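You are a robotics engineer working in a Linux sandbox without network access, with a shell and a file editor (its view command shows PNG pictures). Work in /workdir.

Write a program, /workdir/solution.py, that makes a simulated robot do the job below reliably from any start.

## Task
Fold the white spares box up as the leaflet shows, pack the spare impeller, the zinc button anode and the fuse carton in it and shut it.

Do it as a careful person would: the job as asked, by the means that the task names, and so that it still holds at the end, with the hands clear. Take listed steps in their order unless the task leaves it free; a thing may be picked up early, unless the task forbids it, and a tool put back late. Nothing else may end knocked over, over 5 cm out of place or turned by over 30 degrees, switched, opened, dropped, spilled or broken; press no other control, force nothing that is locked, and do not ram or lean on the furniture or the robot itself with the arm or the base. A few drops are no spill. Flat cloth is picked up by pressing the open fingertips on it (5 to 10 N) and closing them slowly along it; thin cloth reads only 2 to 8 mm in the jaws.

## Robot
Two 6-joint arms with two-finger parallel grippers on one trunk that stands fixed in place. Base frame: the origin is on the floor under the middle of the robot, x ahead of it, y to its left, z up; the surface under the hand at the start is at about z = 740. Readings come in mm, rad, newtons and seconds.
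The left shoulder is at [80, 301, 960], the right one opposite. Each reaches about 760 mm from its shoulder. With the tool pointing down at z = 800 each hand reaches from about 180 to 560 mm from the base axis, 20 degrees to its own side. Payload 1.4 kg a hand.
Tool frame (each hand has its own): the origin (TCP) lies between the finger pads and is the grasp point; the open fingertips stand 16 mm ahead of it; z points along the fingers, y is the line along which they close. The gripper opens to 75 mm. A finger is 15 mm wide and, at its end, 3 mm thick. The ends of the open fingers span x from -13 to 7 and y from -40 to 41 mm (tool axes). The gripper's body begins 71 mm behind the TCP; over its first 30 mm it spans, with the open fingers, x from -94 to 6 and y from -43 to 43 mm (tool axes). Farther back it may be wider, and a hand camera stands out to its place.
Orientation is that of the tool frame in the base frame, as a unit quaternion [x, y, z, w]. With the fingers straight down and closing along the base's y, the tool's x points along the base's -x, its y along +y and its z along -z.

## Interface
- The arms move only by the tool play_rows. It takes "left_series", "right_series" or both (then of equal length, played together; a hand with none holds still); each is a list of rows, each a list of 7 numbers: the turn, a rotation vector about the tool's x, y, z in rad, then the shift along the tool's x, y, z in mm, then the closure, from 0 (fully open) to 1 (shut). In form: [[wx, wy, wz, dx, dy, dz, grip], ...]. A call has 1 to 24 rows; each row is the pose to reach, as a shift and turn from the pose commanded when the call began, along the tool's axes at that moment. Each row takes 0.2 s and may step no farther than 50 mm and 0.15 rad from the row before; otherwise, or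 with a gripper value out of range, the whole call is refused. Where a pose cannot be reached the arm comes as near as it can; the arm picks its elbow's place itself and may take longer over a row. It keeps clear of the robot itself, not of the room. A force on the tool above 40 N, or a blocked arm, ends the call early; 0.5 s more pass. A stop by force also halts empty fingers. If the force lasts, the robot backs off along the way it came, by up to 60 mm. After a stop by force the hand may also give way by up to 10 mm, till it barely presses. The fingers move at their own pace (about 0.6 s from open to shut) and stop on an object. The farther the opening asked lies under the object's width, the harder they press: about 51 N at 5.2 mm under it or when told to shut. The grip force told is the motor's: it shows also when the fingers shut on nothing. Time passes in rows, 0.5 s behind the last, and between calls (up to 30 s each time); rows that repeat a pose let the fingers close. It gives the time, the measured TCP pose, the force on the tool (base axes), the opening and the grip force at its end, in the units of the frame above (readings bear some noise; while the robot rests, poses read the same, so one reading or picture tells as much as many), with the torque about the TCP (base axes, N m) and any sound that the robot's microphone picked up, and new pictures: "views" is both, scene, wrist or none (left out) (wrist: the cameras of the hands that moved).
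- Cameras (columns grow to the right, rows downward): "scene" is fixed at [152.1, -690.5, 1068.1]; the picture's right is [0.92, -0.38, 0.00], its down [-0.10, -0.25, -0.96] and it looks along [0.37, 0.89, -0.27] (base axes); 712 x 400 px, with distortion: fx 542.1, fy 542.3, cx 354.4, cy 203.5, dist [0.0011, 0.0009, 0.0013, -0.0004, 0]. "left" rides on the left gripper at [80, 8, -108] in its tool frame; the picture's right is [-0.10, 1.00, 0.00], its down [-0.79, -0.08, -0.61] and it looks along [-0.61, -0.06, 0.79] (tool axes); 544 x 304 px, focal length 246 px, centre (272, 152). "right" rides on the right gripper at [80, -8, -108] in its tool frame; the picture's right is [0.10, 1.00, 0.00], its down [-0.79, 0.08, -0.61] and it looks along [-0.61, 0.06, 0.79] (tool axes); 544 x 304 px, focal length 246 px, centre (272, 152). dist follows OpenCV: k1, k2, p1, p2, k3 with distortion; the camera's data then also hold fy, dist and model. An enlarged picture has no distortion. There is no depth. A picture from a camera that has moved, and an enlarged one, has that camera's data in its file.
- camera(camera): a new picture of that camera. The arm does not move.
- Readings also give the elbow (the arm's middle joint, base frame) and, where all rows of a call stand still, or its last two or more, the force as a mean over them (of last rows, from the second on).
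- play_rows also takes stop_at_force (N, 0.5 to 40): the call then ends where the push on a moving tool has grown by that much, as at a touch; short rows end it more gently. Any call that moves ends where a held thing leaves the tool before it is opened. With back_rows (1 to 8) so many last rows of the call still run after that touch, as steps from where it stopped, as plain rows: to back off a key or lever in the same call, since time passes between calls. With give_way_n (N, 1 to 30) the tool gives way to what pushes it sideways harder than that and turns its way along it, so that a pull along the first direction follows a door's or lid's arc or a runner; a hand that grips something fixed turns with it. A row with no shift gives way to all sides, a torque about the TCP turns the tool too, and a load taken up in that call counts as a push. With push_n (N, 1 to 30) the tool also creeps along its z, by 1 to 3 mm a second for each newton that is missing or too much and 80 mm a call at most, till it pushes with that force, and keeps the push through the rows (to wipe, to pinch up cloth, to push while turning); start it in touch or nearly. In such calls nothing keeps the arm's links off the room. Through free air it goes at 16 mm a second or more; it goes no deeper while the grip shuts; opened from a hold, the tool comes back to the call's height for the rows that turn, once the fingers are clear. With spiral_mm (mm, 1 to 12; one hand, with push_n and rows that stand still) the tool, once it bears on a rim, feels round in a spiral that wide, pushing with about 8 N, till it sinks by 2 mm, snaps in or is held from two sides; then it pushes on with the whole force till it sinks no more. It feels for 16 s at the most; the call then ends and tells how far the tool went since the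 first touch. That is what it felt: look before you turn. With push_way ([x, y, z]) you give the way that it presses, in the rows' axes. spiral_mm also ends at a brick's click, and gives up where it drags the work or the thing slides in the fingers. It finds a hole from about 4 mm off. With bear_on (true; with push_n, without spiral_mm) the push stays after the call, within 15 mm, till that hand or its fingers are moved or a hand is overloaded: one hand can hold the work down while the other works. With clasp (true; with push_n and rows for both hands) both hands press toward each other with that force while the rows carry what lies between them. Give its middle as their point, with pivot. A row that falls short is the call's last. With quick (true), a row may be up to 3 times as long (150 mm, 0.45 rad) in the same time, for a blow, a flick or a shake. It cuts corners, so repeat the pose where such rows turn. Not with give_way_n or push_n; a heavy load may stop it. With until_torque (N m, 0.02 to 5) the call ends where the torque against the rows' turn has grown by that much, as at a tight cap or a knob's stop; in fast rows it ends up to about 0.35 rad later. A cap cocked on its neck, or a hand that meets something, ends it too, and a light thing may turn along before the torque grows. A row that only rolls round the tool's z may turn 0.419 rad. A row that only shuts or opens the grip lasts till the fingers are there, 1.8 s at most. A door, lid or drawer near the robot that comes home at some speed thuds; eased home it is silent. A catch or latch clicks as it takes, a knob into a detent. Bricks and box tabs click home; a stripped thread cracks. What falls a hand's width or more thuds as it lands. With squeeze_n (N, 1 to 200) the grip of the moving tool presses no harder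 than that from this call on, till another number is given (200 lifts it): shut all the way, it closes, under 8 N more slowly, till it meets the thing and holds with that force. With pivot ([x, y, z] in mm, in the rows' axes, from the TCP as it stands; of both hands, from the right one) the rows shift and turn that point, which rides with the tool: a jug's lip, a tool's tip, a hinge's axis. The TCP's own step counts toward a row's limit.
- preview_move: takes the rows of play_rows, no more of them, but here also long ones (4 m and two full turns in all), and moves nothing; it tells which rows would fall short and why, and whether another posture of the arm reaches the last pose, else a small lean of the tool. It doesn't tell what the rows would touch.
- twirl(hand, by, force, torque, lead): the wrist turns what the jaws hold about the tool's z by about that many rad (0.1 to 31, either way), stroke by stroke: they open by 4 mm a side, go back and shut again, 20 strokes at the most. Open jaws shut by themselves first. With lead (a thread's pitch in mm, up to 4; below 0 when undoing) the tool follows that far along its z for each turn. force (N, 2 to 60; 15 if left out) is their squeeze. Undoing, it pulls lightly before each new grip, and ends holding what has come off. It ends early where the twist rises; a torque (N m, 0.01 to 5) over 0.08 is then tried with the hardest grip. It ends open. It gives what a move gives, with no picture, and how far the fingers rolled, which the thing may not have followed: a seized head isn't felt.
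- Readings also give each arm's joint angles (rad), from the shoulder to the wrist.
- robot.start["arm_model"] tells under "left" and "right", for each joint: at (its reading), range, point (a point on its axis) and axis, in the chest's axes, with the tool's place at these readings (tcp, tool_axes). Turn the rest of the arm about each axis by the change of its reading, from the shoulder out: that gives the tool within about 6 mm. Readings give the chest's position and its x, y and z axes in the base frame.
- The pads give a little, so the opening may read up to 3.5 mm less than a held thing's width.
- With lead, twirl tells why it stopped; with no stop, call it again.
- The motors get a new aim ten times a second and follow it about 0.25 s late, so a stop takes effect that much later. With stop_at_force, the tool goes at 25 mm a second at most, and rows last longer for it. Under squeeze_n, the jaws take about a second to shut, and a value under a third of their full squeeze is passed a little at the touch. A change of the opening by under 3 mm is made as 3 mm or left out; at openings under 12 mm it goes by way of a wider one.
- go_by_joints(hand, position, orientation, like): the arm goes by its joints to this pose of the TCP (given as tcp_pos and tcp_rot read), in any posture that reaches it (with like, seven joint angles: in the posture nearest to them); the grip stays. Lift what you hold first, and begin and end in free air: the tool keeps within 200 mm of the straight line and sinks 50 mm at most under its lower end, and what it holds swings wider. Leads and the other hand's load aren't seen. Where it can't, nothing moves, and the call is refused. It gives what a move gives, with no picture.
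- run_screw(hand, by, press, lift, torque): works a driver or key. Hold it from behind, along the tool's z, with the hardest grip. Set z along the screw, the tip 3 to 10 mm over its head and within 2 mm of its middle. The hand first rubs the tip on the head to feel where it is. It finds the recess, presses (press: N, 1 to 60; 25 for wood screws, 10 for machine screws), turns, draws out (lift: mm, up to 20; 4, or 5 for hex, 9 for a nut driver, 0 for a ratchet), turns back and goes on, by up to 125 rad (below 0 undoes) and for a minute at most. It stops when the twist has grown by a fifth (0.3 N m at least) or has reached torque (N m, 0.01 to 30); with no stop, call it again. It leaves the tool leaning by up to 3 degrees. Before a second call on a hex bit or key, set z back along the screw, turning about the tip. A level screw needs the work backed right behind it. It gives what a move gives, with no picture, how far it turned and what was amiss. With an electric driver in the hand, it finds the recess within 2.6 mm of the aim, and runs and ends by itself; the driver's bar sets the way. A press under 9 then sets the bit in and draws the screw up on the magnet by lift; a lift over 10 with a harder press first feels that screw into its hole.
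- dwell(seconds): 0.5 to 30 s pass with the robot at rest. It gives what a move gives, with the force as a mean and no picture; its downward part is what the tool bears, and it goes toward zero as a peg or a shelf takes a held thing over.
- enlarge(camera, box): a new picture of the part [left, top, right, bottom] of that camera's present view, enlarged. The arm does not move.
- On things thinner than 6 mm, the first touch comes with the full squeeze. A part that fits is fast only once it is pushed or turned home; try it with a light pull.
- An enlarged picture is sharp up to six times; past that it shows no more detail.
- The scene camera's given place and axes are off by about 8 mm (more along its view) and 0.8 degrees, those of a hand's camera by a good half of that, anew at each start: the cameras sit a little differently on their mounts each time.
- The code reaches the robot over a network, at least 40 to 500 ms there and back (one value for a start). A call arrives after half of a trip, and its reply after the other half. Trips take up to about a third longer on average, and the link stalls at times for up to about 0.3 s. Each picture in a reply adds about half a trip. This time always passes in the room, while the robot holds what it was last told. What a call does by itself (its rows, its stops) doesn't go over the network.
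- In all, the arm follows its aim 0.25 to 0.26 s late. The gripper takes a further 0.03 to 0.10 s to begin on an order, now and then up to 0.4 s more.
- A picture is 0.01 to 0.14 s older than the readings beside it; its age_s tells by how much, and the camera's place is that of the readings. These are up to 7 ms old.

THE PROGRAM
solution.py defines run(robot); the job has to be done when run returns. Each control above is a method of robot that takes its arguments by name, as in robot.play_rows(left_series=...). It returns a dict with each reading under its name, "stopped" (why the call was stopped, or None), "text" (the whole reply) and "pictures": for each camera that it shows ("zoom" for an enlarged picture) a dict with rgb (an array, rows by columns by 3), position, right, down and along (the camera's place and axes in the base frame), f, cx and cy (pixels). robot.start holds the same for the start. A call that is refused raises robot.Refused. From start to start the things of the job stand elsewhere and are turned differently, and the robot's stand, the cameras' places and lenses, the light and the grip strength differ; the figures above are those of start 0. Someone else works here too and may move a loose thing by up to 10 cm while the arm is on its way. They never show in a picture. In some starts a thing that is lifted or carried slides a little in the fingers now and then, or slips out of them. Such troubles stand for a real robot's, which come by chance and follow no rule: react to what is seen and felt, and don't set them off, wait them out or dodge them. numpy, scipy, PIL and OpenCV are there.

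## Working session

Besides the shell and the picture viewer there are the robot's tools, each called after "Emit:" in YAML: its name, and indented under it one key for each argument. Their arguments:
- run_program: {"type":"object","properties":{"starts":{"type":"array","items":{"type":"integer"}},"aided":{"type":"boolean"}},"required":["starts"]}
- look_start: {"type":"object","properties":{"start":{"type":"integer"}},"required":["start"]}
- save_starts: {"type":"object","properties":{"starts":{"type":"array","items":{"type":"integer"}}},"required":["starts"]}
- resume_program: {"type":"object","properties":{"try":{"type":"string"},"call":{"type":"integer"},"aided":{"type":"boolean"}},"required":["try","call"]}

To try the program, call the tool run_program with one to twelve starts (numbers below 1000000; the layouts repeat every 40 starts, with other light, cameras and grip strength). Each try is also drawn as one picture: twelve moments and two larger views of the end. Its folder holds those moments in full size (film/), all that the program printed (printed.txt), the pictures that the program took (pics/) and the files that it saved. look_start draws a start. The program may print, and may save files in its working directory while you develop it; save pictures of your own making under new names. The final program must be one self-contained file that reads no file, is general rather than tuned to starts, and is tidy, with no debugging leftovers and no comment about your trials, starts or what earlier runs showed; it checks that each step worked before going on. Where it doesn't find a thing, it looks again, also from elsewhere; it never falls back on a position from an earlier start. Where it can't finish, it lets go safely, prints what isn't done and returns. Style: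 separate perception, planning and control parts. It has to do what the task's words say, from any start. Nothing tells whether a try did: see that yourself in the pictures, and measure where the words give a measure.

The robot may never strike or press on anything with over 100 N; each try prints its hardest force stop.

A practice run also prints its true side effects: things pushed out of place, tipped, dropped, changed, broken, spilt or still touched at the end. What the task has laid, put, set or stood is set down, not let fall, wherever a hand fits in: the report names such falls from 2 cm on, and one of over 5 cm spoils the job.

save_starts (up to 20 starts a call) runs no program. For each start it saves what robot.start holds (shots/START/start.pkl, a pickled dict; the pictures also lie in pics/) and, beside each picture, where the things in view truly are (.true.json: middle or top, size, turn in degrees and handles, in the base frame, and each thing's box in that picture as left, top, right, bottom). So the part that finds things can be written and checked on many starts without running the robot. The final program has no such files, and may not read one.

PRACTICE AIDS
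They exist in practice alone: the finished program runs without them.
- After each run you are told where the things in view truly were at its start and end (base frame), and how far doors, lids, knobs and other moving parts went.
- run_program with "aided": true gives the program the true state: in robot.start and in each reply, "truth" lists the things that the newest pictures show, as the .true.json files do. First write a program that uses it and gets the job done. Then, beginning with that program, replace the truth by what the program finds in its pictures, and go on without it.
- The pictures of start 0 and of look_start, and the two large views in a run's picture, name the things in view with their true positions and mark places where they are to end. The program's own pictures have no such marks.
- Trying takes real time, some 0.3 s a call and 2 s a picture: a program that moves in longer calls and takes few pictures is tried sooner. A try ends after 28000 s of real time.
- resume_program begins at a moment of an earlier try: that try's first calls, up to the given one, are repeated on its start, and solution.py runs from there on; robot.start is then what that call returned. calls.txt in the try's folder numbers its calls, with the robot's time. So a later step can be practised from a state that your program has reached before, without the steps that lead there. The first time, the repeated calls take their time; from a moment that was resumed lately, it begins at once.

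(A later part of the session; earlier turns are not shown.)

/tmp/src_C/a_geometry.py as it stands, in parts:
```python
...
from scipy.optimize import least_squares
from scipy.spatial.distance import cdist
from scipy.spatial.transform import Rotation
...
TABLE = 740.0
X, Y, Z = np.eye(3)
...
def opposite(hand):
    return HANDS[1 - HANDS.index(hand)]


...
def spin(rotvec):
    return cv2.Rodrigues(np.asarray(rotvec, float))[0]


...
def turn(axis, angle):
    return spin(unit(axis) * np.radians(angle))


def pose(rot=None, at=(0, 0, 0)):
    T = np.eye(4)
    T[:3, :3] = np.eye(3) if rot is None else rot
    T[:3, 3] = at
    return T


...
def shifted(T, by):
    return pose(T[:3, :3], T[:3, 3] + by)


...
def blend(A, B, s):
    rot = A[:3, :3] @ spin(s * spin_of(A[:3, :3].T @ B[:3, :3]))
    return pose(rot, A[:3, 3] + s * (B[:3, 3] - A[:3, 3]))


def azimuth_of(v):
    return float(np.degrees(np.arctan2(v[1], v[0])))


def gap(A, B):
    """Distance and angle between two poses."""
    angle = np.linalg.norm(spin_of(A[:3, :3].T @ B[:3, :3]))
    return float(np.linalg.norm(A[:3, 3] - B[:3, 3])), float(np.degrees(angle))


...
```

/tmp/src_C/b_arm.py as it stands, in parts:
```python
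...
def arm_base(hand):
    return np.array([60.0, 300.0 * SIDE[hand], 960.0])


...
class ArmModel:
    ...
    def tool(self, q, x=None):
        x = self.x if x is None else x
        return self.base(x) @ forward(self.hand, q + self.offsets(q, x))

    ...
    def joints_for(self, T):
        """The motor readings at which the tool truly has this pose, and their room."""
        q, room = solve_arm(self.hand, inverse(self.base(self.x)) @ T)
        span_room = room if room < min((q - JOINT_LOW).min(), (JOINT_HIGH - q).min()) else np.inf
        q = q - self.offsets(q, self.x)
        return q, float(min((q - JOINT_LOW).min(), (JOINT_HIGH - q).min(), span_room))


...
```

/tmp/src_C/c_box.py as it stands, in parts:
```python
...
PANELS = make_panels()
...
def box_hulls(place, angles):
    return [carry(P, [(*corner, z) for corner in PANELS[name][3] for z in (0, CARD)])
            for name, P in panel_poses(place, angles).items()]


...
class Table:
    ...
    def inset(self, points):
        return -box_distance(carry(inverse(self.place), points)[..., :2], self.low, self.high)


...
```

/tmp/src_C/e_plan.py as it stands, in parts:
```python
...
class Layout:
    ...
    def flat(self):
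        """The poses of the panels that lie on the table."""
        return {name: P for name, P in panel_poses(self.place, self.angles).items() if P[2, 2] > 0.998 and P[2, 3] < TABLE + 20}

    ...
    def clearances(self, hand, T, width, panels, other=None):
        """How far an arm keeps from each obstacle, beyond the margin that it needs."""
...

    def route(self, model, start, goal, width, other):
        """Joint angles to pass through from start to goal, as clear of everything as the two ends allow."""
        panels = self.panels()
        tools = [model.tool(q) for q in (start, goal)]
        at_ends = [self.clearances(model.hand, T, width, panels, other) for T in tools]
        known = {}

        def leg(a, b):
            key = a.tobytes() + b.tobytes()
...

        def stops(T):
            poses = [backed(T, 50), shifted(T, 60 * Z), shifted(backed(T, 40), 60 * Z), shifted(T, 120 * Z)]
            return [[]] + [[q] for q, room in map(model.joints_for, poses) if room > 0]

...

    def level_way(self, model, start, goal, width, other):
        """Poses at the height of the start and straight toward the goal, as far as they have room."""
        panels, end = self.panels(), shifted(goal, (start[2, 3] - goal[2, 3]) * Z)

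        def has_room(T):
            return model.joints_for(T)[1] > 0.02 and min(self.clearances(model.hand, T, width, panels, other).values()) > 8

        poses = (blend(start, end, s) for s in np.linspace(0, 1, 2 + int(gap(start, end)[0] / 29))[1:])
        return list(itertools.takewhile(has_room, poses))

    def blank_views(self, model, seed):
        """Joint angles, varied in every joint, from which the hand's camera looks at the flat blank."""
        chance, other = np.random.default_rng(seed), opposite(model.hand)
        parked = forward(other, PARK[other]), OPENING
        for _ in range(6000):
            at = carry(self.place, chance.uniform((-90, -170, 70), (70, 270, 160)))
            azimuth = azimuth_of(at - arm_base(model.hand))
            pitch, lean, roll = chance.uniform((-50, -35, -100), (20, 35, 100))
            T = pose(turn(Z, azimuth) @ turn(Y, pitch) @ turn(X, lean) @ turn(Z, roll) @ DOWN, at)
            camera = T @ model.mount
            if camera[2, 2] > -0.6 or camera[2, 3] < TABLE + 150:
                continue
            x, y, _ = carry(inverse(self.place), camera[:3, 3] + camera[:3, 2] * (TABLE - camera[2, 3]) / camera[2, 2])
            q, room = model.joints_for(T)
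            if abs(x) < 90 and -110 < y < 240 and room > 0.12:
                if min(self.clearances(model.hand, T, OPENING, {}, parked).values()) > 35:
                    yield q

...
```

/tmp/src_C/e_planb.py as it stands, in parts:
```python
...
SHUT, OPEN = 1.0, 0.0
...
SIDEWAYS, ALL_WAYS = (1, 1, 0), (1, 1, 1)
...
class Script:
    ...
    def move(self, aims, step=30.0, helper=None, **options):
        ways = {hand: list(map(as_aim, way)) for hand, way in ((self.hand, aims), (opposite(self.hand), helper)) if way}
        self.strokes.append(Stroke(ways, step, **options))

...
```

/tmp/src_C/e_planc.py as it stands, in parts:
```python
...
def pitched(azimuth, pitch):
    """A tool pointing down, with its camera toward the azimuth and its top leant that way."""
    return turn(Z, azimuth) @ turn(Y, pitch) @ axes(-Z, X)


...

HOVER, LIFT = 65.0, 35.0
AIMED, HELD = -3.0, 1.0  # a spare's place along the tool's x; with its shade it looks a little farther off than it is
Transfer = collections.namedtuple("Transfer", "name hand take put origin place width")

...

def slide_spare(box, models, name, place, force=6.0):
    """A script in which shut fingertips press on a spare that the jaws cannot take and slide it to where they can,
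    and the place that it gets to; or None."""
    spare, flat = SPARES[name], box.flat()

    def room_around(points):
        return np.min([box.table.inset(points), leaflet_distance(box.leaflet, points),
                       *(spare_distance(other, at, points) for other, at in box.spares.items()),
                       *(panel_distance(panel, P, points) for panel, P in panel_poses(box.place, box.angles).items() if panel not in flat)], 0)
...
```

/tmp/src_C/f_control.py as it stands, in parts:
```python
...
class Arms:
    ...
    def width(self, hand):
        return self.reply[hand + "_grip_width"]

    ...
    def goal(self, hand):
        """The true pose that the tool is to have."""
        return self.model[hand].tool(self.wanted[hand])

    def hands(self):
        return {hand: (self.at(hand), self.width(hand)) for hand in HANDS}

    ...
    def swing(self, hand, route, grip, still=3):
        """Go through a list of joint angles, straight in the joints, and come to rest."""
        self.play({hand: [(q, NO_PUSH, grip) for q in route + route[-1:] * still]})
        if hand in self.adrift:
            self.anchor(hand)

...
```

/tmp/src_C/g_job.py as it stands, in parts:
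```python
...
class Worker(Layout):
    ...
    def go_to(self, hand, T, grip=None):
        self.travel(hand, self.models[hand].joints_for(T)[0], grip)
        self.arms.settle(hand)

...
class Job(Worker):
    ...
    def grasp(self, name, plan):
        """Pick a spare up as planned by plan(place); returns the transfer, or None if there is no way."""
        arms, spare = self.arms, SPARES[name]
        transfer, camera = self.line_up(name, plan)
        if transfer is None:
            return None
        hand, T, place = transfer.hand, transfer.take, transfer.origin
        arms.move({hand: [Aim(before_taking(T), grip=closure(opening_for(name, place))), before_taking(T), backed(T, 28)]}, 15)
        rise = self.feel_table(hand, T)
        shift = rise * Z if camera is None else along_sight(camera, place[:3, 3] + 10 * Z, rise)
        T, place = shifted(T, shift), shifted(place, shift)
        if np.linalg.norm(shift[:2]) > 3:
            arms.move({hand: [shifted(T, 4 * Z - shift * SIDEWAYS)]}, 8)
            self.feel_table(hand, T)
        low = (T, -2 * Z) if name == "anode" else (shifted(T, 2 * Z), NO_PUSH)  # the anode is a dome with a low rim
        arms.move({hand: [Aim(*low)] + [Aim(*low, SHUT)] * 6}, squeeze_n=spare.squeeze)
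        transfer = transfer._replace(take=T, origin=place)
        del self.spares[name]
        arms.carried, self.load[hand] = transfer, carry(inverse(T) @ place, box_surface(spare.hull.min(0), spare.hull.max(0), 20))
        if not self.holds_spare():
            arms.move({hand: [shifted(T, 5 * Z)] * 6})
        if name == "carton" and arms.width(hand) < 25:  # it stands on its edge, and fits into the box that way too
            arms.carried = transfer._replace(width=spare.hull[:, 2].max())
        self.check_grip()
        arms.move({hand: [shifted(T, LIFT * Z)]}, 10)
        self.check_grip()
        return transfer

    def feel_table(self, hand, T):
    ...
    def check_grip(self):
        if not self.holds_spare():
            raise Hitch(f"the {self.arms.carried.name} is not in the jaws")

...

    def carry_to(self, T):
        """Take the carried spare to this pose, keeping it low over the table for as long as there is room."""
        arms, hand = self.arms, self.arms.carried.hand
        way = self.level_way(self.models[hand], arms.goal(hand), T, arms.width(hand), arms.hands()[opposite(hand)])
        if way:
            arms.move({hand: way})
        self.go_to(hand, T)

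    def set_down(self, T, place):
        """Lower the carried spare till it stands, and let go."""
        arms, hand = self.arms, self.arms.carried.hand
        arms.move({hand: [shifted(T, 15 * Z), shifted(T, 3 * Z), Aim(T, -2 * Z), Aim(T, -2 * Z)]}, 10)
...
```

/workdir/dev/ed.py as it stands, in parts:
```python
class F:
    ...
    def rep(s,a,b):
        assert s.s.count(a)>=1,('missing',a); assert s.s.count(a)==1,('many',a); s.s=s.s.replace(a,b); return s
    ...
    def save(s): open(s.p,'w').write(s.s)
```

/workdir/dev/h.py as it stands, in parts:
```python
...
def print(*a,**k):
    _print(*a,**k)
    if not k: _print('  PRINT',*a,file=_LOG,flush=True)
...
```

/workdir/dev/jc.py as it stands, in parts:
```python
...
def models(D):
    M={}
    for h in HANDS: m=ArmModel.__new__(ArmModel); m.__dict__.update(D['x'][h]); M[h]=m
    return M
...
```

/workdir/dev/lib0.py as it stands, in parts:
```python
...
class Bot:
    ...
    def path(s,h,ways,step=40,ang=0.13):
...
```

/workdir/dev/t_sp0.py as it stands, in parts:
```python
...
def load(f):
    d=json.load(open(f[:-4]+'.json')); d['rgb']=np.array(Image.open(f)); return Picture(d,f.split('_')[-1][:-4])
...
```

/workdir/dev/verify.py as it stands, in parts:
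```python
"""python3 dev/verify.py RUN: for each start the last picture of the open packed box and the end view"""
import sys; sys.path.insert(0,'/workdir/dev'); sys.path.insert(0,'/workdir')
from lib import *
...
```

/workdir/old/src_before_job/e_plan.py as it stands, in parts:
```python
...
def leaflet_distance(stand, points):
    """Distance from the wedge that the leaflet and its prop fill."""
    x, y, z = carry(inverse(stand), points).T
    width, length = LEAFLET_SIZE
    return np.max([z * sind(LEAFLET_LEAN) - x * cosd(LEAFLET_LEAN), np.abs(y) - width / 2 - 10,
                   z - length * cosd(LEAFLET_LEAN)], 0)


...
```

```bash
cd /workdir && cat > /tmp/e3.py <<'EOF'
import sys; sys.path.insert(0,'/workdir/dev')
from ed import F
F('src/a_geometry.py').rep('from scipy.spatial.distance','from scipy.sparse.csgraph import dijkstra\nfrom scipy.spatial.distance').save()
s=open('/workdir/src/e_plan.py').read()
a=s.index('    def route(self'); b=s.index('        def stops(T):')
s=s[:a]+'''    def passage(self, model, start, goal, width, other):
        """A function of two sets of joint angles: by how much the way between them lacks the room that start and goal allow."""
        panels, known = self.panels(), {}
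        tools = [model.tool(q) for q in (start, goal)]
        at_ends = [self.clearances(model.hand, T, width, panels, other) for T in tools]

        def leg(a, b):
            key = a.tobytes() + b.tobytes()
            if key not in known:
                worst = 0.0
                for q in np.linspace(a, b, 3 + int(np.abs(b - a).max() / 0.07))[1:]:
                    T = model.tool(q)
                    away = [0.15 * gap(T, end)[0] for end in tools]
                    for name, c in self.clearances(model.hand, T, width, panels, other).items():
                        worst = min(worst, c - min(0.0, *(e[name] + d - 2 for e, d in zip(at_ends, away))))
                known[key] = worst
            return known[key]

        return leg

    def route(self, model, start, goal, width, other):
        """Joint angles to pass through from start to goal, as clear of everything as the two ends allow."""
        leg, tools = self.passage(model, start, goal, width, other), [model.tool(q) for q in (start, goal)]

'''+s[b:]
open('/workdir/src/e_plan.py','w').write(s)
F('src/e_planc.py').rep('''def slide_spare(box,''','''def fall_risk(box, points):
    """How bad it would be to lose a carried spare at these points: it strays the farther the higher it falls from,
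    and it must not go over the table's edge, up against the leaflet or onto the lid."""
    height, below = points[:, 2] - TABLE, points * SIDEWAYS + TABLE * Z
    room = np.minimum(box.table.inset(below), leaflet_distance(box.leaflet, below) - 60)
    lid = np.vstack([hull for name, hull in zip(PANELS, box_hulls(box.place, box.angles)) if name == "lid"])
    over_lid = (lid[:, 2].max() > TABLE + 20) & (Delaunay(lid[:, :2]).find_simplex(points[:, :2]) >= 0)
    return 1 + (height / 70) ** 2 + 30 * np.clip(1 - room / (15 + 0.5 * height), 0, 2) ** 2 + 8 * over_lid


def low_route(box, model, start, goal, width, other):
    """Joint angles that take a carried spare from start to goal along the way with the least risk, or None."""
    hand, panels, chance = model.hand, box.panels(), np.random.default_rng(0)
    tools = [model.tool(q) for q in (start, goal)]
    poses = [shifted(tools[0], 40 * Z)] + [blend(tools[0], shifted(tools[1], (tools[0] - tools[1])[2, 3] * Z), s) for s in np.linspace(0, 1, 16)[1:]]
    for s in chance.uniform(0, 1, NODES):
        T = blend(*tools, s)
        at = (T[:3, 3] + chance.normal(0, 30 + 80 * np.sin(np.pi * s), 3)) * SIDEWAYS + (TABLE + chance.choice((50, 50, 85, 85, 120, 160))) * Z
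        rot = pitched(azimuth_of(arm_base(hand) - at), chance.uniform(-25, 45)) @ turn(X, chance.normal(0, 12)) @ turn(Z, chance.uniform(-100, 100))
        poses.append(pose(rot, at))
    nodes = [start, goal] + [q for T in poses for q, room in [model.joints_for(T)]
                             if room > 0.04 and min(box.clearances(hand, T, width, panels, other).values()) > 6]
    points = np.array([model.tool(q)[:3, 3] for q in nodes])
    span, risk = np.maximum(cdist(points, points), 250 * cdist(nodes, nodes, "chebyshev")), fall_risk(box, points)
    costs = (span + 15) * (risk + risk[:, None]) * (span < 220)
    leg = box.passage(model, start, goal, width, other)
    for _ in range(400):
        before, way = dijkstra(costs, indices=1, return_predecessors=True)[1], [0]
        if before[0] < 0:
            return None
        while way[-1] != 1:
            way.append(before[way[-1]])
        blocked = next(((a, b) for a, b in zip(way, way[1:]) if leg(nodes[a], nodes[b]) < 0), None)
        if blocked is None:
            return [nodes[k] for k in way[1:]]
        costs[blocked] = costs[blocked[::-1]] = 0
    return None


def slide_spare(box,''').rep('HOVER, LIFT = 65.0, 35.0\n','HOVER, LIFT = 65.0, 35.0\nNODES = 2500\n').save()
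F('src/a_geometry.py').rep('from scipy.spatial.distance','from scipy.spatial import Delaunay\nfrom scipy.spatial.distance').save()
EOF
python3 /tmp/e3.py; cat > /tmp/prm.py <<'EOF'
import sys,time; sys.path.insert(0,'/workdir/dev')
from lib import *
P=pickle.load(open(f'/tmp/carries_{sys.argv[1]}.pkl','rb'))[::int(sys.argv[2])]
def rate(p,qs):
    m=p['model']; pts=[];w=[]
    for a,b in zip(qs,qs[1:]):
        n=2+int(np.abs(b-a).max()/0.03); Q=np.linspace(a,b,n); X=np.array([m.tool(q)[:3,3] for q in Q])
        pts+=list(X[1:]); w+=list(np.maximum(np.linalg.norm(np.diff(X,axis=0),axis=1),250*np.abs(b-a).max()/(n-1)))
    pts,w=np.array(pts),np.array(w); h=pts[:,2]-TABLE
    return f"len{w.sum():5.0f} risk{(fall_risk(p['box'],pts)*w).sum()/100:5.0f} top{h.max():4.0f} >120:{w[h>120].sum():4.0f} edge{p['box'].table.inset(pts).min():4.0f} leaf{leaflet_distance(p['box'].leaflet,pts*SIDEWAYS+TABLE*Z).min():4.0f}",(fall_risk(p['box'],pts)*w).sum()/100
tot=np.zeros(2)
for p in P:
    m=p['model']; t=time.time(); old=rate(p,[p['start']]+p['rows'])
    r=low_route(p['box'],m,p['start'],m.joints_for(p['T'])[0],p['width'],p['other']); t=time.time()-t
    new=rate(p,[p['start']]+r) if r else ('NONE',old[1]); tot+=(old[1],new[1])
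    print(f"{p['s']:2d} {p['name'][0]}{'P' if p['box'].angles['flap'] else 's'}",old[0],' | ',new[0],f'{t:.0f}s',flush=True)
print(tot)
EOF
(timeout 280 python3 /tmp/prm.py 0 3 > /tmp/p0.txt 2>&1 &); timeout 280 python3 /tmp/prm.py 20 3 > /tmp/p1.txt 2>&1; cat /tmp/p0.txt /tmp/p1.txt
```

```text
 0 iP len  465 risk   10 top 123 >120:  15 edge  95 leaf 187  |  len  427 risk    8 top  86 >120:   0 edge  99 leaf 177 11s
 1 cs len  391 risk    6 top  52 >120:   0 edge  84 leaf 148  |  len  385 risk    6 top  56 >120:   0 edge  84 leaf 148 5s
 1 cP len  675 risk  215 top 256 >120: 414 edge  94 leaf  24  |  len 1251 risk   33 top 133 >120: 177 edge  71 leaf 130 9s
 2 aP len  459 risk    9 top 102 >120:   0 edge 152 leaf 149  |  len  426 risk    8 top  85 >120:   0 edge 154 leaf 138 12s
 3 aP len  939 risk  310 top 387 >120: 706 edge 160 leaf  25  |  len  626 risk   23 top 160 >120: 207 edge 224 leaf  97 6s
 4 iP len  373 risk   10 top 144 >120:  68 edge 199 leaf 396  |  len  320 risk    7 top  85 >120:   0 edge 199 leaf 396 12s
 5 iP len  335 risk    7 top 102 >120:   0 edge 146 leaf 239  |  len  312 risk    7 top  87 >120:   0 edge 103 leaf 240 14s
 6 as len   93 risk    1 top  52 >120:   0 edge 262 leaf 302  |  len   93 risk    1 top  52 >120:   0 edge 261 leaf 302 5s
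 6 aP len  336 risk   10 top 162 >120: 101 edge 282 leaf 320  |  len  273 risk    6 top  85 >120:   0 edge 282 leaf 320 8s
 7 cs len  334 risk   59 top  53 >120:   0 edge -37 leaf 330  |  len  334 risk   37 top  53 >120:   0 edge -34 leaf 261 5s
 7 cP len  804 risk  168 top 259 >120: 430 edge 116 leaf   7  |  len 1250 risk  160 top 167 >120: 512 edge 117 leaf  -4 15s
 8 aP len  934 risk   67 top 255 >120: 515 edge 105 leaf 179  |  len  971 risk   31 top 160 >120: 194 edge  50 leaf 180 19s
 9 iP len 1101 risk  324 top 344 >120: 656 edge 158 leaf -12  |  len  980 risk   23 top 120 >120:   0 edge  39 leaf 114 9s
10 as len   99 risk    2 top  52 >120:   0 edge 244 leaf 199  |  len   99 risk    2 top  52 >120:   0 edge 245 leaf 199 5s
10 aP len  326 risk   10 top 159 >120:  98 edge 254 leaf 186  |  len  250 risk    6 top  85 >120:   0 edge 253 leaf 178 7s
11 iP len  426 risk   68 top 160 >120: 156 edge 187 leaf  49  |  len  477 risk   23 top  85 >120:   0 edge 187 leaf  62 7s
12 is len  145 risk    2 top  52 >120:   0 edge 117 leaf 282  |  len  146 risk    2 top  52 >120:   0 edge 117 leaf 282 5s
12 cP len  896 risk  125 top 336 >120: 627 edge 191 leaf  95  |  len  803 risk   30 top 160 >120: 299 edge 191 leaf 102 12s
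13 aP len  424 risk   13 top 174 >120: 129 edge 140 leaf  96  |  len  329 risk    8 top  86 >120:   0 edge 140 leaf 101 7s
15 iP len  852 risk  143 top 286 >120: 589 edge  83 leaf  26  |  NONE 19s
16 as len  231 risk    4 top  52 >120:   0 edge 137 leaf 574  |  len  233 risk    4 top  52 >120:   0 edge 137 leaf 573 6s
16 aP len 1381 risk  259 top 463 >120:1114 edge 101 leaf 332  |  len 1014 risk   23 top 120 >120:   0 edge 134 leaf 445 8s
17 iP len  993 risk  314 top 347 >120: 647 edge 168 leaf  -5  |  len  949 risk   27 top 160 >120: 119 edge  65 leaf 188 12s
18 cs len  366 risk    6 top  52 >120:   0 edge  96 leaf 218  |  len  367 risk    6 top  55 >120:   0 edge  96 leaf 200 5s
20 cs len  174 risk    3 top  52 >120:   0 edge 104 leaf 254  |  len  158 risk    2 top  53 >120:   0 edge 104 leaf 251 5s
20 aP len  412 risk    9 top 102 >120:   0 edge 222 leaf 151  |  len  406 risk    8 top  88 >120:   0 edge 222 leaf 151 14s
21 iP len 1075 risk  158 top 368 >120: 679 edge  61 leaf  94  |  len  815 risk   21 top 160 >120: 139 edge  61 leaf 102 4s
22 is len  230 risk    4 top  52 >120:   0 edge  76 leaf 495  |  len  232 risk    4 top  52 >120:   0 edge  76 leaf 494 6s
22 cP len  395 risk    9 top 100 >120:   0 edge  33 leaf 150  |  len  396 risk    8 top  88 >120:   0 edge  36 leaf 183 11s
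23 cP len  769 risk   57 top 252 >120: 483 edge 121 leaf 217  |  len  900 risk   36 top 160 >120: 429 edge 138 leaf 140 14s
24 aP len  464 risk   10 top  90 >120:   0 edge 175 leaf  87  |  len  424 risk   12 top 120 >120:   0 edge 175 leaf  79 6s
25 iP len  414 risk   14 top 102 >120:   0 edge  -0 leaf 310  |  len  401 risk   13 top  88 >120:   0 edge   1 leaf 314 13s
26 cs len  310 risk    5 top  52 >120:   0 edge  78 leaf 192  |  len  280 risk    4 top  54 >120:   0 edge  80 leaf 192 5s
26 cP len  675 risk   56 top 256 >120: 414 edge  94 leaf 141  |  NONE 19s
27 aP len  326 risk    7 top 102 >120:   0 edge 183 leaf 403  |  len  303 risk    6 top  85 >120:   0 edge 155 leaf 405 11s
29 as len  374 risk    7 top  52 >120:   0 edge  79 leaf  90  |  len  338 risk    6 top  52 >120:   0 edge  79 leaf  90 3s
29 cP len  145 risk    2 top  53 >120:   0 edge 172 leaf 264  |  len  145 risk    2 top  53 >120:   0 edge 172 leaf 264 5s
30 iP len  386 risk    9 top 102 >120:   0 edge 148 leaf 127  |  len  334 risk    8 top  87 >120:   0 edge 148 leaf 104 14s
31 cs len  298 risk    5 top  53 >120:   0 edge  79 leaf 284  |  len  276 risk    4 top  54 >120:   0 edge  76 leaf 284 4s
31 cP len  570 risk   46 top 267 >120: 441 edge 105 leaf 274  |  len  550 risk   22 top 160 >120: 308 edge  92 leaf 236 7s
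32 aP len  336 risk   16 top 162 >120: 101 edge 272 leaf  89  |  len  273 risk    7 top  85 >120:   0 edge 253 leaf  96 6s
33 iP len  432 risk    8 top 102 >120:   0 edge 105 leaf 391  |  len  414 risk    8 top  87 >120:   0 edge  70 leaf 391 12s
34 cs len  300 risk    5 top  53 >120:   0 edge  92 leaf 156  |  len  268 risk    4 top  53 >120:   0 edge  92 leaf 165 3s
34 cP len  724 risk   51 top 255 >120: 405 edge 102 leaf 198  |  len  724 risk   25 top 120 >120:   0 edge 101 leaf  84 12s
35 iP len  294 risk    7 top 102 >120:   0 edge  83 leaf 247  |  len  245 risk    6 top  87 >120:   0 edge  86 leaf 247 9s
36 as len  280 risk    4 top  52 >120:   0 edge  41 leaf 257  |  len  268 risk    4 top  53 >120:   0 edge  42 leaf 248 5s
36 cP len  781 risk   78 top 337 >120: 541 edge 156 leaf 169  |  len  326 risk    8 top  88 >120:   0 edge 155 leaf 203 4s
37 aP len  364 risk   13 top 177 >120: 136 edge 172 leaf 104  |  len  274 risk    6 top  86 >120:   0 edge 172 leaf 126 5s
38 iP len  402 risk    8 top 102 >120:   0 edge  63 leaf 292  |  len  390 risk    7 top  88 >120:   0 edge  65 leaf 292 11s
39 as len  232 risk    4 top  52 >120:   0 edge  70 leaf 454  |  len  225 risk    4 top  54 >120:   0 edge  70 leaf 454 5s
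39 aP len  307 risk    7 top 102 >120:   0 edge 209 leaf 444  |  len  268 risk    6 top  86 >120:   0 edge 212 leaf 431 11s
[598.46 296.38]
```

```bash
cd /workdir && cat > /tmp/e4.py <<'EOF'
import sys; sys.path.insert(0,'/workdir/dev')
from ed import F
F('src/e_plan.py').rep('def passage(self, model, start, goal, width, other):','def passage(self, model, start, goal, width, other, extra=0.0):'
).rep('c - min(0.0, *(e[name]','c - min(extra, *(e[name]').save()
s=open('/workdir/src/e_plan.py').read()
a=s.index('    def level_way(self'); b=s.index('    def blank_views(')
open('/workdir/src/e_plan.py','w').write(s[:a]+s[b:])
s=open('/workdir/src/e_planc.py').read().replace('NODES = 2500\n','')
a=s.index('def fall_risk('); b=s.index('def slide_spare(')
s=s[:a]+'''def fall_risk(box, poses, level):
    """How bad it would be to lose a spare in these poses of the hand, which holds it level in the last. It strays the farther
    the higher and the more aslant it is, and must not go over the table's edge, up against the leaflet or onto the lid."""
    points, upright = poses[:, :3, 3], poses[:, 2, :3] @ level[2, :3]
    height, below = points[:, 2] - TABLE, points * SIDEWAYS + TABLE * Z
    room = np.minimum(box.table.inset(below), leaflet_distance(box.leaflet, below) - 50)
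    over_lid = Delaunay(dict(zip(PANELS, box_hulls(box.place, box.angles)))["lid"][:, :2]).find_simplex(points[:, :2]) >= 0
    return (1 + (height / 70) ** 2 + 8 * (1 - upright) + 8 * over_lid * ("lid" not in box.flat())
            + 30 * np.clip(1 - room / (35 + 0.5 * height), 0, 2) ** 2)


def roadmap(box, model, start, goal, width, other):
    """Joint angles with room around them, scattered low over the table between two poses."""
    chance, panels = np.random.default_rng(0), box.panels()
    poses = [shifted(T, up * Z) for T in (start, goal) for up in (20, 40, 70, 110)]
    poses += [blend(start, shifted(goal, (start - goal)[2, 3] * Z), s) for s in np.linspace(0, 1, 16)[1:]]
    for s in chance.uniform(0, 1, 3000):
        T, height = blend(start, goal, s), chance.choice((50, 50, 85, 85, 85, 120, 120, 160, 210))
        at = (T[:3, 3] + chance.normal(0, 30 + 80 * np.sin(np.pi * s), 3)) * SIDEWAYS + (TABLE + height) * Z
        poses.append(pose(spin(chance.normal(0, chance.choice((0, 0.2, 0.5)), 3)) @ turn(Z, chance.normal(0, 45)) @ T[:3, :3], at))
    return [q for T in poses for q, room in [model.joints_for(T)]
            if room > 0.04 and min(box.clearances(model.hand, T, width, panels, other).values()) > 10]


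def low_route(box, model, start, goal, width, other):
    """Joint angles, close together, that take a spare from one pose to another by the way with the least risk; or none."""
    nodes = np.array([model.joints_for(T)[0] for T in (start, goal)] + roadmap(box, model, start, goal, width, other))
    poses, leg = np.array([model.tool(q) for q in nodes]), box.passage(model, *nodes[:2], width, other, 6.0)
    span, risk = np.maximum(cdist(poses[:, :3, 3], poses[:, :3, 3]), 250 * cdist(nodes, nodes, "chebyshev")), fall_risk(box, poses, goal)
    costs = csr_matrix((span + 15) * (risk + risk[:, None]) * (span < 200))
    for _ in range(600):
        onward, way = dijkstra(costs, indices=1, return_predecessors=True)[1], [0]
        if onward[0] < 0:
            break
        while way[-1] != 1:
            way.append(onward[way[-1]])
        steps = list(zip(way, way[1:]))
        blocked = [(a, b) for a, b in steps if leg(nodes[a], nodes[b]) < 0]
        if not blocked:
            return [q for a, b in steps for q in np.linspace(nodes[a], nodes[b], 2 + int(span[a, b] / 25))[1:]]
        for a, b in blocked:
            costs[a, b] = costs[b, a] = np.inf
    return []


'''+s[b:]
open('/workdir/src/e_planc.py','w').write(s)
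F('src/a_geometry.py').rep('from scipy.sparse.csgraph','from scipy.sparse import csr_matrix\nfrom scipy.sparse.csgraph').save()
F('src/g_job.py').rep('''        self.check_grip()
        arms.move({hand: [shifted(T, LIFT * Z)]}, 10)
        self.check_grip()
        return transfer
''','''        self.check_grip()
        return transfer
''').rep('"""Pick a spare up as planned','"""Grip a spare as planned'
).rep('''    def carry_to(self, T):
        """Take the carried spare to this pose, keeping it low over the table for as long as there is room."""
        arms, hand = self.arms, self.arms.carried.hand
        way = self.level_way(self.models[hand], arms.goal(hand), T, arms.width(hand), arms.hands()[opposite(hand)])
        if way:
            arms.move({hand: way})
        self.go_to(hand, T)
''','''    def carry_to(self, T):
        """Lift the gripped spare and take it to this pose, keeping it low and level where there is room."""
        arms, hand = self.arms, self.arms.carried.hand
        lifted = shifted(arms.goal(hand), max(0, arms.carried.take[2, 3] + LIFT - arms.goal(hand)[2, 3]) * Z)
        way = low_route(self, self.models[hand], lifted, T, arms.width(hand), arms.hands()[opposite(hand)])
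        arms.move({hand: [lifted]}, 10)
        self.check_grip()
        if way:
            arms.swing(hand, way, SHUT, 0)
        self.go_to(hand, T)
''').save()
s=open('/tmp/prm.py').read()
s=s.replace("X=np.array([m.tool(q)[:3,3] for q in Q])","XT=np.array([m.tool(q) for q in Q]); X=XT[:,:3,3]").replace("pts+=list(X[1:])","pts+=list(XT[1:])").replace("pts,w=np.array(pts),np.array(w);","PT,w=np.array(pts),np.array(w); pts=PT[:,:3,3];")
s=s.replace("fall_risk(p['box'],pts)","fall_risk(p['box'],PT,p['T'])").replace(""" edge{""",""" tilt{np.degrees(np.arccos((PT[:,2,:3]@p['T'][2,:3]).clip(-1,1))).max():3.0f} edge{""")
s=s.replace("m,p['start'],m.joints_for(p['T'])[0]","m,m.tool(p['start']),p['T']").replace("[::int(sys.argv[2])]","; P=[p for p in P if max(p['model'].tool(q)[2,3] for q in p['rows'])>TABLE+190][::int(sys.argv[2])]")
open('/tmp/prm.py','w').write(s)
EOF
python3 /tmp/e4.py; ./b.sh; (timeout 400 python3 /tmp/prm.py 0 1 > /tmp/p0.txt 2>&1 &); timeout 400 python3 /tmp/prm.py 20 1 > /tmp/p1.txt 2>&1; sleep 20; cat /tmp/p0.txt /tmp/p1.txt | sed 's/  */ /g'
```

```text
 0 cP len 616 risk 174 top 271 >120: 455 tilt 17 edge 191 leaf 9 | len 764 risk 45 top 210 >120: 375 tilt 1 edge 146 leaf 117 5s
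 1 cP len 675 risk 187 top 256 >120: 414 tilt 18 edge 94 leaf 24 | len 876 risk 28 top 120 >120: 210 tilt 12 edge 74 leaf 93 7s
 2 cP len 724 risk 73 top 255 >120: 405 tilt 18 edge 150 leaf 81 | len 675 risk 45 top 210 >120: 362 tilt 0 edge 105 leaf 174 12s
 3 iP len 1064 risk 148 top 345 >120: 654 tilt 47 edge 146 leaf 85 | len 811 risk 51 top 211 >120: 375 tilt 12 edge 116 leaf 228 15s
 3 aP len 939 risk 295 top 387 >120: 706 tilt 46 edge 160 leaf 25 | len 573 risk 33 top 160 >120: 308 tilt 24 edge 224 leaf 99 10s
 4 cP len 586 risk 51 top 276 >120: 453 tilt 18 edge 98 leaf 254 | len 544 risk 27 top 210 >120: 269 tilt 20 edge 98 leaf 258 6s
 5 cP len 645 risk 48 top 260 >120: 414 tilt 17 edge 84 leaf 192 | len 533 risk 44 top 210 >120: 382 tilt 6 edge 82 leaf 202 21s
 6 cP len 883 risk 56 top 253 >120: 426 tilt 18 edge 124 leaf 311 | len 876 risk 22 top 121 >120: 76 tilt 7 edge 105 leaf 388 10s
 7 cP len 804 risk 152 top 259 >120: 430 tilt 17 edge 116 leaf 7 | len 703 risk 61 top 210 >120: 365 tilt 10 edge 76 leaf 109 14s
 8 iP len 994 risk 199 top 345 >120: 647 tilt 47 edge 147 leaf 42 | len 657 risk 47 top 211 >120: 379 tilt 1 edge 147 leaf 173 31s
 8 aP len 934 risk 68 top 255 >120: 515 tilt 19 edge 105 leaf 179 | len 873 risk 51 top 210 >120: 403 tilt 18 edge 103 leaf 172 18s
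 9 iP len 1101 risk 300 top 344 >120: 656 tilt 47 edge 158 leaf -12 | len 802 risk 37 top 210 >120: 376 tilt 18 edge 103 leaf 95 19s
 9 aP len 1182 risk 351 top 371 >120: 674 tilt 45 edge 141 leaf -24 | len 873 risk 51 top 210 >120: 412 tilt 7 edge 143 leaf 137 19s
10 cP len 879 risk 85 top 249 >120: 480 tilt 19 edge 185 leaf 96 | len 823 risk 31 top 161 >120: 235 tilt 7 edge 65 leaf 212 16s
11 cP len 740 risk 70 top 256 >120: 418 tilt 18 edge 137 leaf 116 | len 874 risk 29 top 124 >120: 320 tilt 7 edge 70 leaf 184 10s
12 cP len 896 risk 130 top 336 >120: 627 tilt 47 edge 191 leaf 95 | len 649 risk 33 top 210 >120: 369 tilt 15 edge 191 leaf 170 13s
13 cP len 789 risk 50 top 258 >120: 409 tilt 19 edge 98 leaf 161 | len 677 risk 37 top 210 >120: 317 tilt 26 edge 98 leaf 128 12s
15 iP len 852 risk 141 top 286 >120: 589 tilt 47 edge 83 leaf 26 | len 571 risk 44 top 210 >120: 391 tilt 11 edge 83 leaf 185 18s
15 aP len 980 risk 226 top 329 >120: 661 tilt 47 edge 88 leaf -8 | len 681 risk 68 top 121 >120: 184 tilt 20 edge 83 leaf 31 17s
16 iP len 1115 risk 108 top 341 >120: 645 tilt 45 edge 86 leaf 318 | len 872 risk 21 top 120 >120: 0 tilt 18 edge 202 leaf 512 17s
16 aP len 1381 risk 284 top 463 >120:1114 tilt 54 edge 101 leaf 332 | len 1019 risk 25 top 122 >120: 129 tilt 15 edge 133 leaf 445 8s
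16 cP len 1122 risk 137 top 341 >120: 624 tilt 46 edge 34 leaf 274 | len 949 risk 27 top 124 >120: 334 tilt 15 edge 146 leaf 371 8s
17 iP len 993 risk 291 top 347 >120: 647 tilt 47 edge 168 leaf -5 | len 854 risk 24 top 122 >120: 152 tilt 8 edge 75 leaf 185 9s
17 aP len 1180 risk 181 top 289 >120: 713 tilt 26 edge 126 leaf 21 | len 1269 risk 52 top 210 >120: 388 tilt 27 edge 102 leaf 178 5s
18 cP len 724 risk 80 top 255 >120: 405 tilt 18 edge 106 leaf 102 | len 851 risk 26 top 124 >120: 313 tilt 7 edge 79 leaf 197 7s
[3885.13 960.38]
20 cP len 759 risk 114 top 255 >120: 414 tilt 19 edge 119 leaf 34 | len 764 risk 25 top 160 >120: 256 tilt 19 edge 110 leaf 165 7s
21 iP len 1075 risk 164 top 368 >120: 679 tilt 47 edge 61 leaf 94 | len 720 risk 21 top 160 >120: 167 tilt 1 edge 61 leaf 132 6s
21 aP len 1224 risk 171 top 378 >120: 696 tilt 47 edge 86 leaf 99 | len 946 risk 34 top 210 >120: 288 tilt 10 edge 89 leaf 122 8s
22 iP len 764 risk 57 top 245 >120: 478 tilt 16 edge 73 leaf 233 | len 787 risk 48 top 210 >120: 356 tilt 1 edge 76 leaf 233 19s
22 aP len 928 risk 145 top 382 >120: 690 tilt 46 edge 178 leaf 120 | len 664 risk 27 top 160 >120: 308 tilt 9 edge 227 leaf 171 10s
23 cP len 769 risk 58 top 252 >120: 483 tilt 15 edge 121 leaf 217 | len 767 risk 25 top 160 >120: 205 tilt 15 edge 138 leaf 154 7s
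24 cP len 579 risk 49 top 270 >120: 448 tilt 18 edge 102 leaf 173 | len 453 risk 20 top 160 >120: 295 tilt 16 edge 100 leaf 168 5s
25 cP len 880 risk 60 top 251 >120: 477 tilt 19 edge 172 leaf 218 | len 718 risk 45 top 210 >120: 346 tilt 15 edge 142 leaf 279 18s
26 cP len 675 risk 58 top 256 >120: 414 tilt 18 edge 94 leaf 141 | len 581 risk 43 top 213 >120: 342 tilt 0 edge 95 leaf 183 17s
27 cP len 768 risk 62 top 255 >120: 519 tilt 19 edge 119 leaf 329 | len 770 risk 32 top 210 >120: 283 tilt 15 edge 118 leaf 295 12s
29 aP len 928 risk 172 top 381 >120: 689 tilt 46 edge 84 leaf 54 | len 662 risk 40 top 210 >120: 320 tilt 22 edge 84 leaf 136 12s
30 cP len 712 risk 150 top 260 >120: 419 tilt 19 edge 189 leaf 54 | len 684 risk 49 top 210 >120: 349 tilt 9 edge 131 leaf 71 9s
31 cP len 570 risk 48 top 267 >120: 441 tilt 18 edge 105 leaf 274 | len 599 risk 24 top 160 >120: 218 tilt 45 edge 103 leaf 232 9s
32 cP len 803 risk 67 top 248 >120: 482 tilt 19 edge 96 leaf 138 | len 681 risk 42 top 210 >120: 372 tilt 10 edge 91 leaf 181 31s
33 cP len 724 risk 86 top 255 >120: 405 tilt 18 edge 160 leaf 77 | len 627 risk 48 top 210 >120: 423 tilt 1 edge 163 leaf 133 20s
34 cP len 724 risk 51 top 255 >120: 405 tilt 18 edge 102 leaf 198 | len 627 risk 46 top 210 >120: 423 tilt 1 edge 105 leaf 233 16s
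35 cP len 879 risk 113 top 252 >120: 407 tilt 19 edge 142 leaf 62 | len 751 risk 43 top 210 >120: 338 tilt 1 edge 130 leaf 139 11s
36 iP len 993 risk 156 top 348 >120: 646 tilt 47 edge 143 leaf 77 | len 733 risk 37 top 210 >120: 325 tilt 15 edge 143 leaf 100 13s
36 aP len 1163 risk 186 top 375 >120: 682 tilt 47 edge 91 leaf 68 | len 831 risk 37 top 210 >120: 347 tilt 2 edge 94 leaf 105 11s
36 cP len 781 risk 85 top 337 >120: 541 tilt 45 edge 156 leaf 169 | len 309 risk 8 top 106 >120: 0 tilt 1 edge 160 leaf 200 10s
37 cP len 880 risk 61 top 251 >120: 477 tilt 19 edge 92 leaf 172 | len 726 risk 45 top 213 >120: 356 tilt 0 edge 96 leaf 239 24s
38 cP len 880 risk 76 top 251 >120: 477 tilt 19 edge 169 leaf 111 | len 718 risk 45 top 210 >120: 346 tilt 15 edge 139 leaf 187 26s
39 iP len 766 risk 48 top 266 >120: 399 tilt 47 edge 68 leaf 360 | len 430 risk 9 top 105 >120: 0 tilt 0 edge 69 leaf 507 16s
39 cP len 787 risk 58 top 253 >120: 484 tilt 19 edge 170 leaf 369 | len 734 risk 30 top 160 >120: 342 tilt 28 edge 187 leaf 300 11s
[2293.12 822.77]
```

```bash
cd /workdir && cat > /tmp/e5.py <<'EOF'
import sys; sys.path.insert(0,'/workdir/dev')
from ed import F
s=open('/workdir/src/e_planc.py').read().replace('8 * over_lid','20 * over_lid')
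a=s.index('def roadmap('); b=s.index('def low_route(')
s=s[:a]+'''def roadmap(box, model, start, goal, width, other):
    """Joint angles with room around them, scattered low over the table between two poses."""
    chance, panels = np.random.default_rng(0), box.panels()

    def scattered():
        yield from (shifted(T, up * Z) for T in (start, goal) for up in (20, 40, 70, 110))
        yield from (blend(start, shifted(goal, (start - goal)[2, 3] * Z), s) for s in np.linspace(0, 1, 16)[1:])
        for s in chance.uniform(0, 1, 20000):
            T, height = blend(start, goal, s), chance.choice((50, 50, 85, 85, 85, 120, 120, 160, 210))
            at = (T[:3, 3] + chance.uniform(-1, 1, 3) * (60 + 170 * np.sin(np.pi * s))) * SIDEWAYS + (TABLE + height) * Z
            yield pose(spin(chance.normal(0, chance.choice((0.1, 0.3, 0.5)), 3)) @ turn(Z, chance.normal(0, 50)) @ T[:3, :3], at)

    free = (q for T in scattered() for q, room in [model.joints_for(T)]
            if room > 0.04 and min(box.clearances(model.hand, T, width, panels, other).values()) > 8)
    return list(itertools.islice(free, 1500))


'''+s[b:]
open('/workdir/src/e_planc.py','w').write(s)
s=open('/tmp/prm.py').read()
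s=s.replace(""" tilt{""",""" lid{w[Delaunay(dict(zip(PANELS, box_hulls(p['box'].place, p['box'].angles)))['lid'][:, :2]).find_simplex(pts[:, :2])>=0].sum():4.0f} tilt{""".replace("'",'"') if 0 else """ lid{w[onlid(p,pts)].sum():4.0f} tilt{""")
s=s.replace("def rate(","def onlid(p,pts): return Delaunay(dict(zip(PANELS, box_hulls(p['box'].place, p['box'].angles)))['lid'][:, :2]).find_simplex(pts[:, :2])>=0\ndef rate(")
open('/tmp/prm.py','w').write(s)
EOF
python3 /tmp/e5.py; ./b.sh; (timeout 300 python3 /tmp/prm.py 0 2 > /tmp/p0.txt 2>&1 &); timeout 300 python3 /tmp/prm.py 20 2 > /tmp/p1.txt 2>&1; sleep 10; cat /tmp/p0.txt /tmp/p1.txt | sed 's/  */ /g'
```

```text
 0 cP len 616 risk 175 top 271 >120: 455 lid 12 tilt 17 edge 191 leaf 9 | len 789 risk 56 top 210 >120: 344 lid 107 tilt 14 edge 136 leaf 118 18s
 2 cP len 724 risk 86 top 255 >120: 405 lid 112 tilt 18 edge 150 leaf 81 | len 670 risk 58 top 213 >120: 338 lid 109 tilt 18 edge 148 leaf 177 14s
 3 aP len 939 risk 295 top 387 >120: 706 lid 0 tilt 46 edge 160 leaf 25 | len 554 risk 31 top 161 >120: 313 lid 0 tilt 10 edge 224 leaf 98 15s
 5 cP len 645 risk 56 top 260 >120: 414 lid 65 tilt 17 edge 84 leaf 192 | len 629 risk 23 top 160 >120: 218 lid 0 tilt 19 edge 77 leaf 135 13s
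 7 cP len 804 risk 155 top 259 >120: 430 lid 23 tilt 17 edge 116 leaf 7 | len 849 risk 88 top 210 >120: 366 lid 123 tilt 7 edge 118 leaf 81 13s
 8 aP len 934 risk 83 top 255 >120: 515 lid 126 tilt 19 edge 105 leaf 179 | len 765 risk 61 top 210 >120: 393 lid 127 tilt 21 edge 98 leaf 173 8s
 9 aP len 1182 risk 351 top 371 >120: 674 lid 0 tilt 45 edge 141 leaf -24 | len 921 risk 72 top 210 >120: 380 lid 146 tilt 34 edge 121 leaf 134 14s
11 cP len 740 risk 78 top 256 >120: 418 lid 65 tilt 18 edge 137 leaf 116 | len 939 risk 24 top 120 >120: 0 lid 0 tilt 19 edge 78 leaf 184 11s
13 cP len 789 risk 55 top 258 >120: 409 lid 38 tilt 19 edge 98 leaf 161 | len 716 risk 51 top 210 >120: 372 lid 71 tilt 14 edge 98 leaf 175 14s
15 aP len 980 risk 226 top 329 >120: 661 lid 0 tilt 47 edge 88 leaf -8 | len 746 risk 58 top 211 >120: 399 lid 85 tilt 16 edge 89 leaf 139 13s
16 aP len 1381 risk 284 top 463 >120:1114 lid 0 tilt 54 edge 101 leaf 332 | len 1016 risk 20 top 120 >120: 0 lid 0 tilt 20 edge 137 leaf 445 9s
17 iP len 993 risk 291 top 347 >120: 647 lid 0 tilt 47 edge 168 leaf -5 | len 837 risk 20 top 120 >120: 0 lid 0 tilt 8 edge 75 leaf 203 9s
18 cP len 724 risk 94 top 255 >120: 405 lid 112 tilt 18 edge 106 leaf 102 | len 854 risk 24 top 128 >120: 188 lid 0 tilt 16 edge 89 leaf 197 11s
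[2228.9 586.88]
20 cP len 759 risk 125 top 255 >120: 414 lid 89 tilt 19 edge 119 leaf 34 | len 863 risk 23 top 120 >120: 0 lid 0 tilt 19 edge 110 leaf 165 10s
21 aP len 1224 risk 171 top 378 >120: 696 lid 0 tilt 47 edge 86 leaf 99 | len 944 risk 29 top 160 >120: 321 lid 0 tilt 24 edge 92 leaf 143 9s
22 aP len 928 risk 145 top 382 >120: 690 lid 0 tilt 46 edge 178 leaf 120 | len 649 risk 17 top 125 >120: 76 lid 0 tilt 28 edge 194 leaf 130 10s
24 cP len 579 risk 52 top 270 >120: 448 lid 24 tilt 18 edge 102 leaf 173 | len 480 risk 19 top 160 >120: 249 lid 0 tilt 13 edge 107 leaf 162 15s
26 cP len 675 risk 68 top 256 >120: 414 lid 90 tilt 18 edge 94 leaf 141 | len 613 risk 59 top 213 >120: 373 lid 116 tilt 9 edge 93 leaf 188 14s
29 aP len 928 risk 172 top 381 >120: 689 lid 0 tilt 46 edge 84 leaf 54 | len 570 risk 56 top 210 >120: 381 lid 114 tilt 10 edge 80 leaf 130 16s
31 cP len 570 risk 53 top 267 >120: 441 lid 36 tilt 18 edge 105 leaf 274 | len 630 risk 22 top 160 >120: 140 lid 0 tilt 24 edge 90 leaf 209 27s
33 cP len 724 risk 99 top 255 >120: 405 lid 112 tilt 18 edge 160 leaf 77 | len 670 risk 58 top 213 >120: 338 lid 109 tilt 18 edge 143 leaf 165 14s
35 cP len 879 risk 129 top 252 >120: 407 lid 134 tilt 19 edge 142 leaf 62 | len 796 risk 61 top 210 >120: 392 lid 105 tilt 23 edge 95 leaf 125 14s
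36 aP len 1163 risk 186 top 375 >120: 682 lid 0 tilt 47 edge 91 leaf 68 | len 808 risk 47 top 210 >120: 385 lid 51 tilt 10 edge 93 leaf 139 8s
37 cP len 880 risk 77 top 251 >120: 477 lid 132 tilt 19 edge 92 leaf 172 | len 780 risk 63 top 211 >120: 393 lid 121 tilt 5 edge 93 leaf 152 9s
39 iP len 766 risk 48 top 266 >120: 399 lid 0 tilt 47 edge 68 leaf 360 | len 422 risk 9 top 105 >120: 0 lid 0 tilt 3 edge 68 leaf 512 11s
[1324.29 462.93]
```

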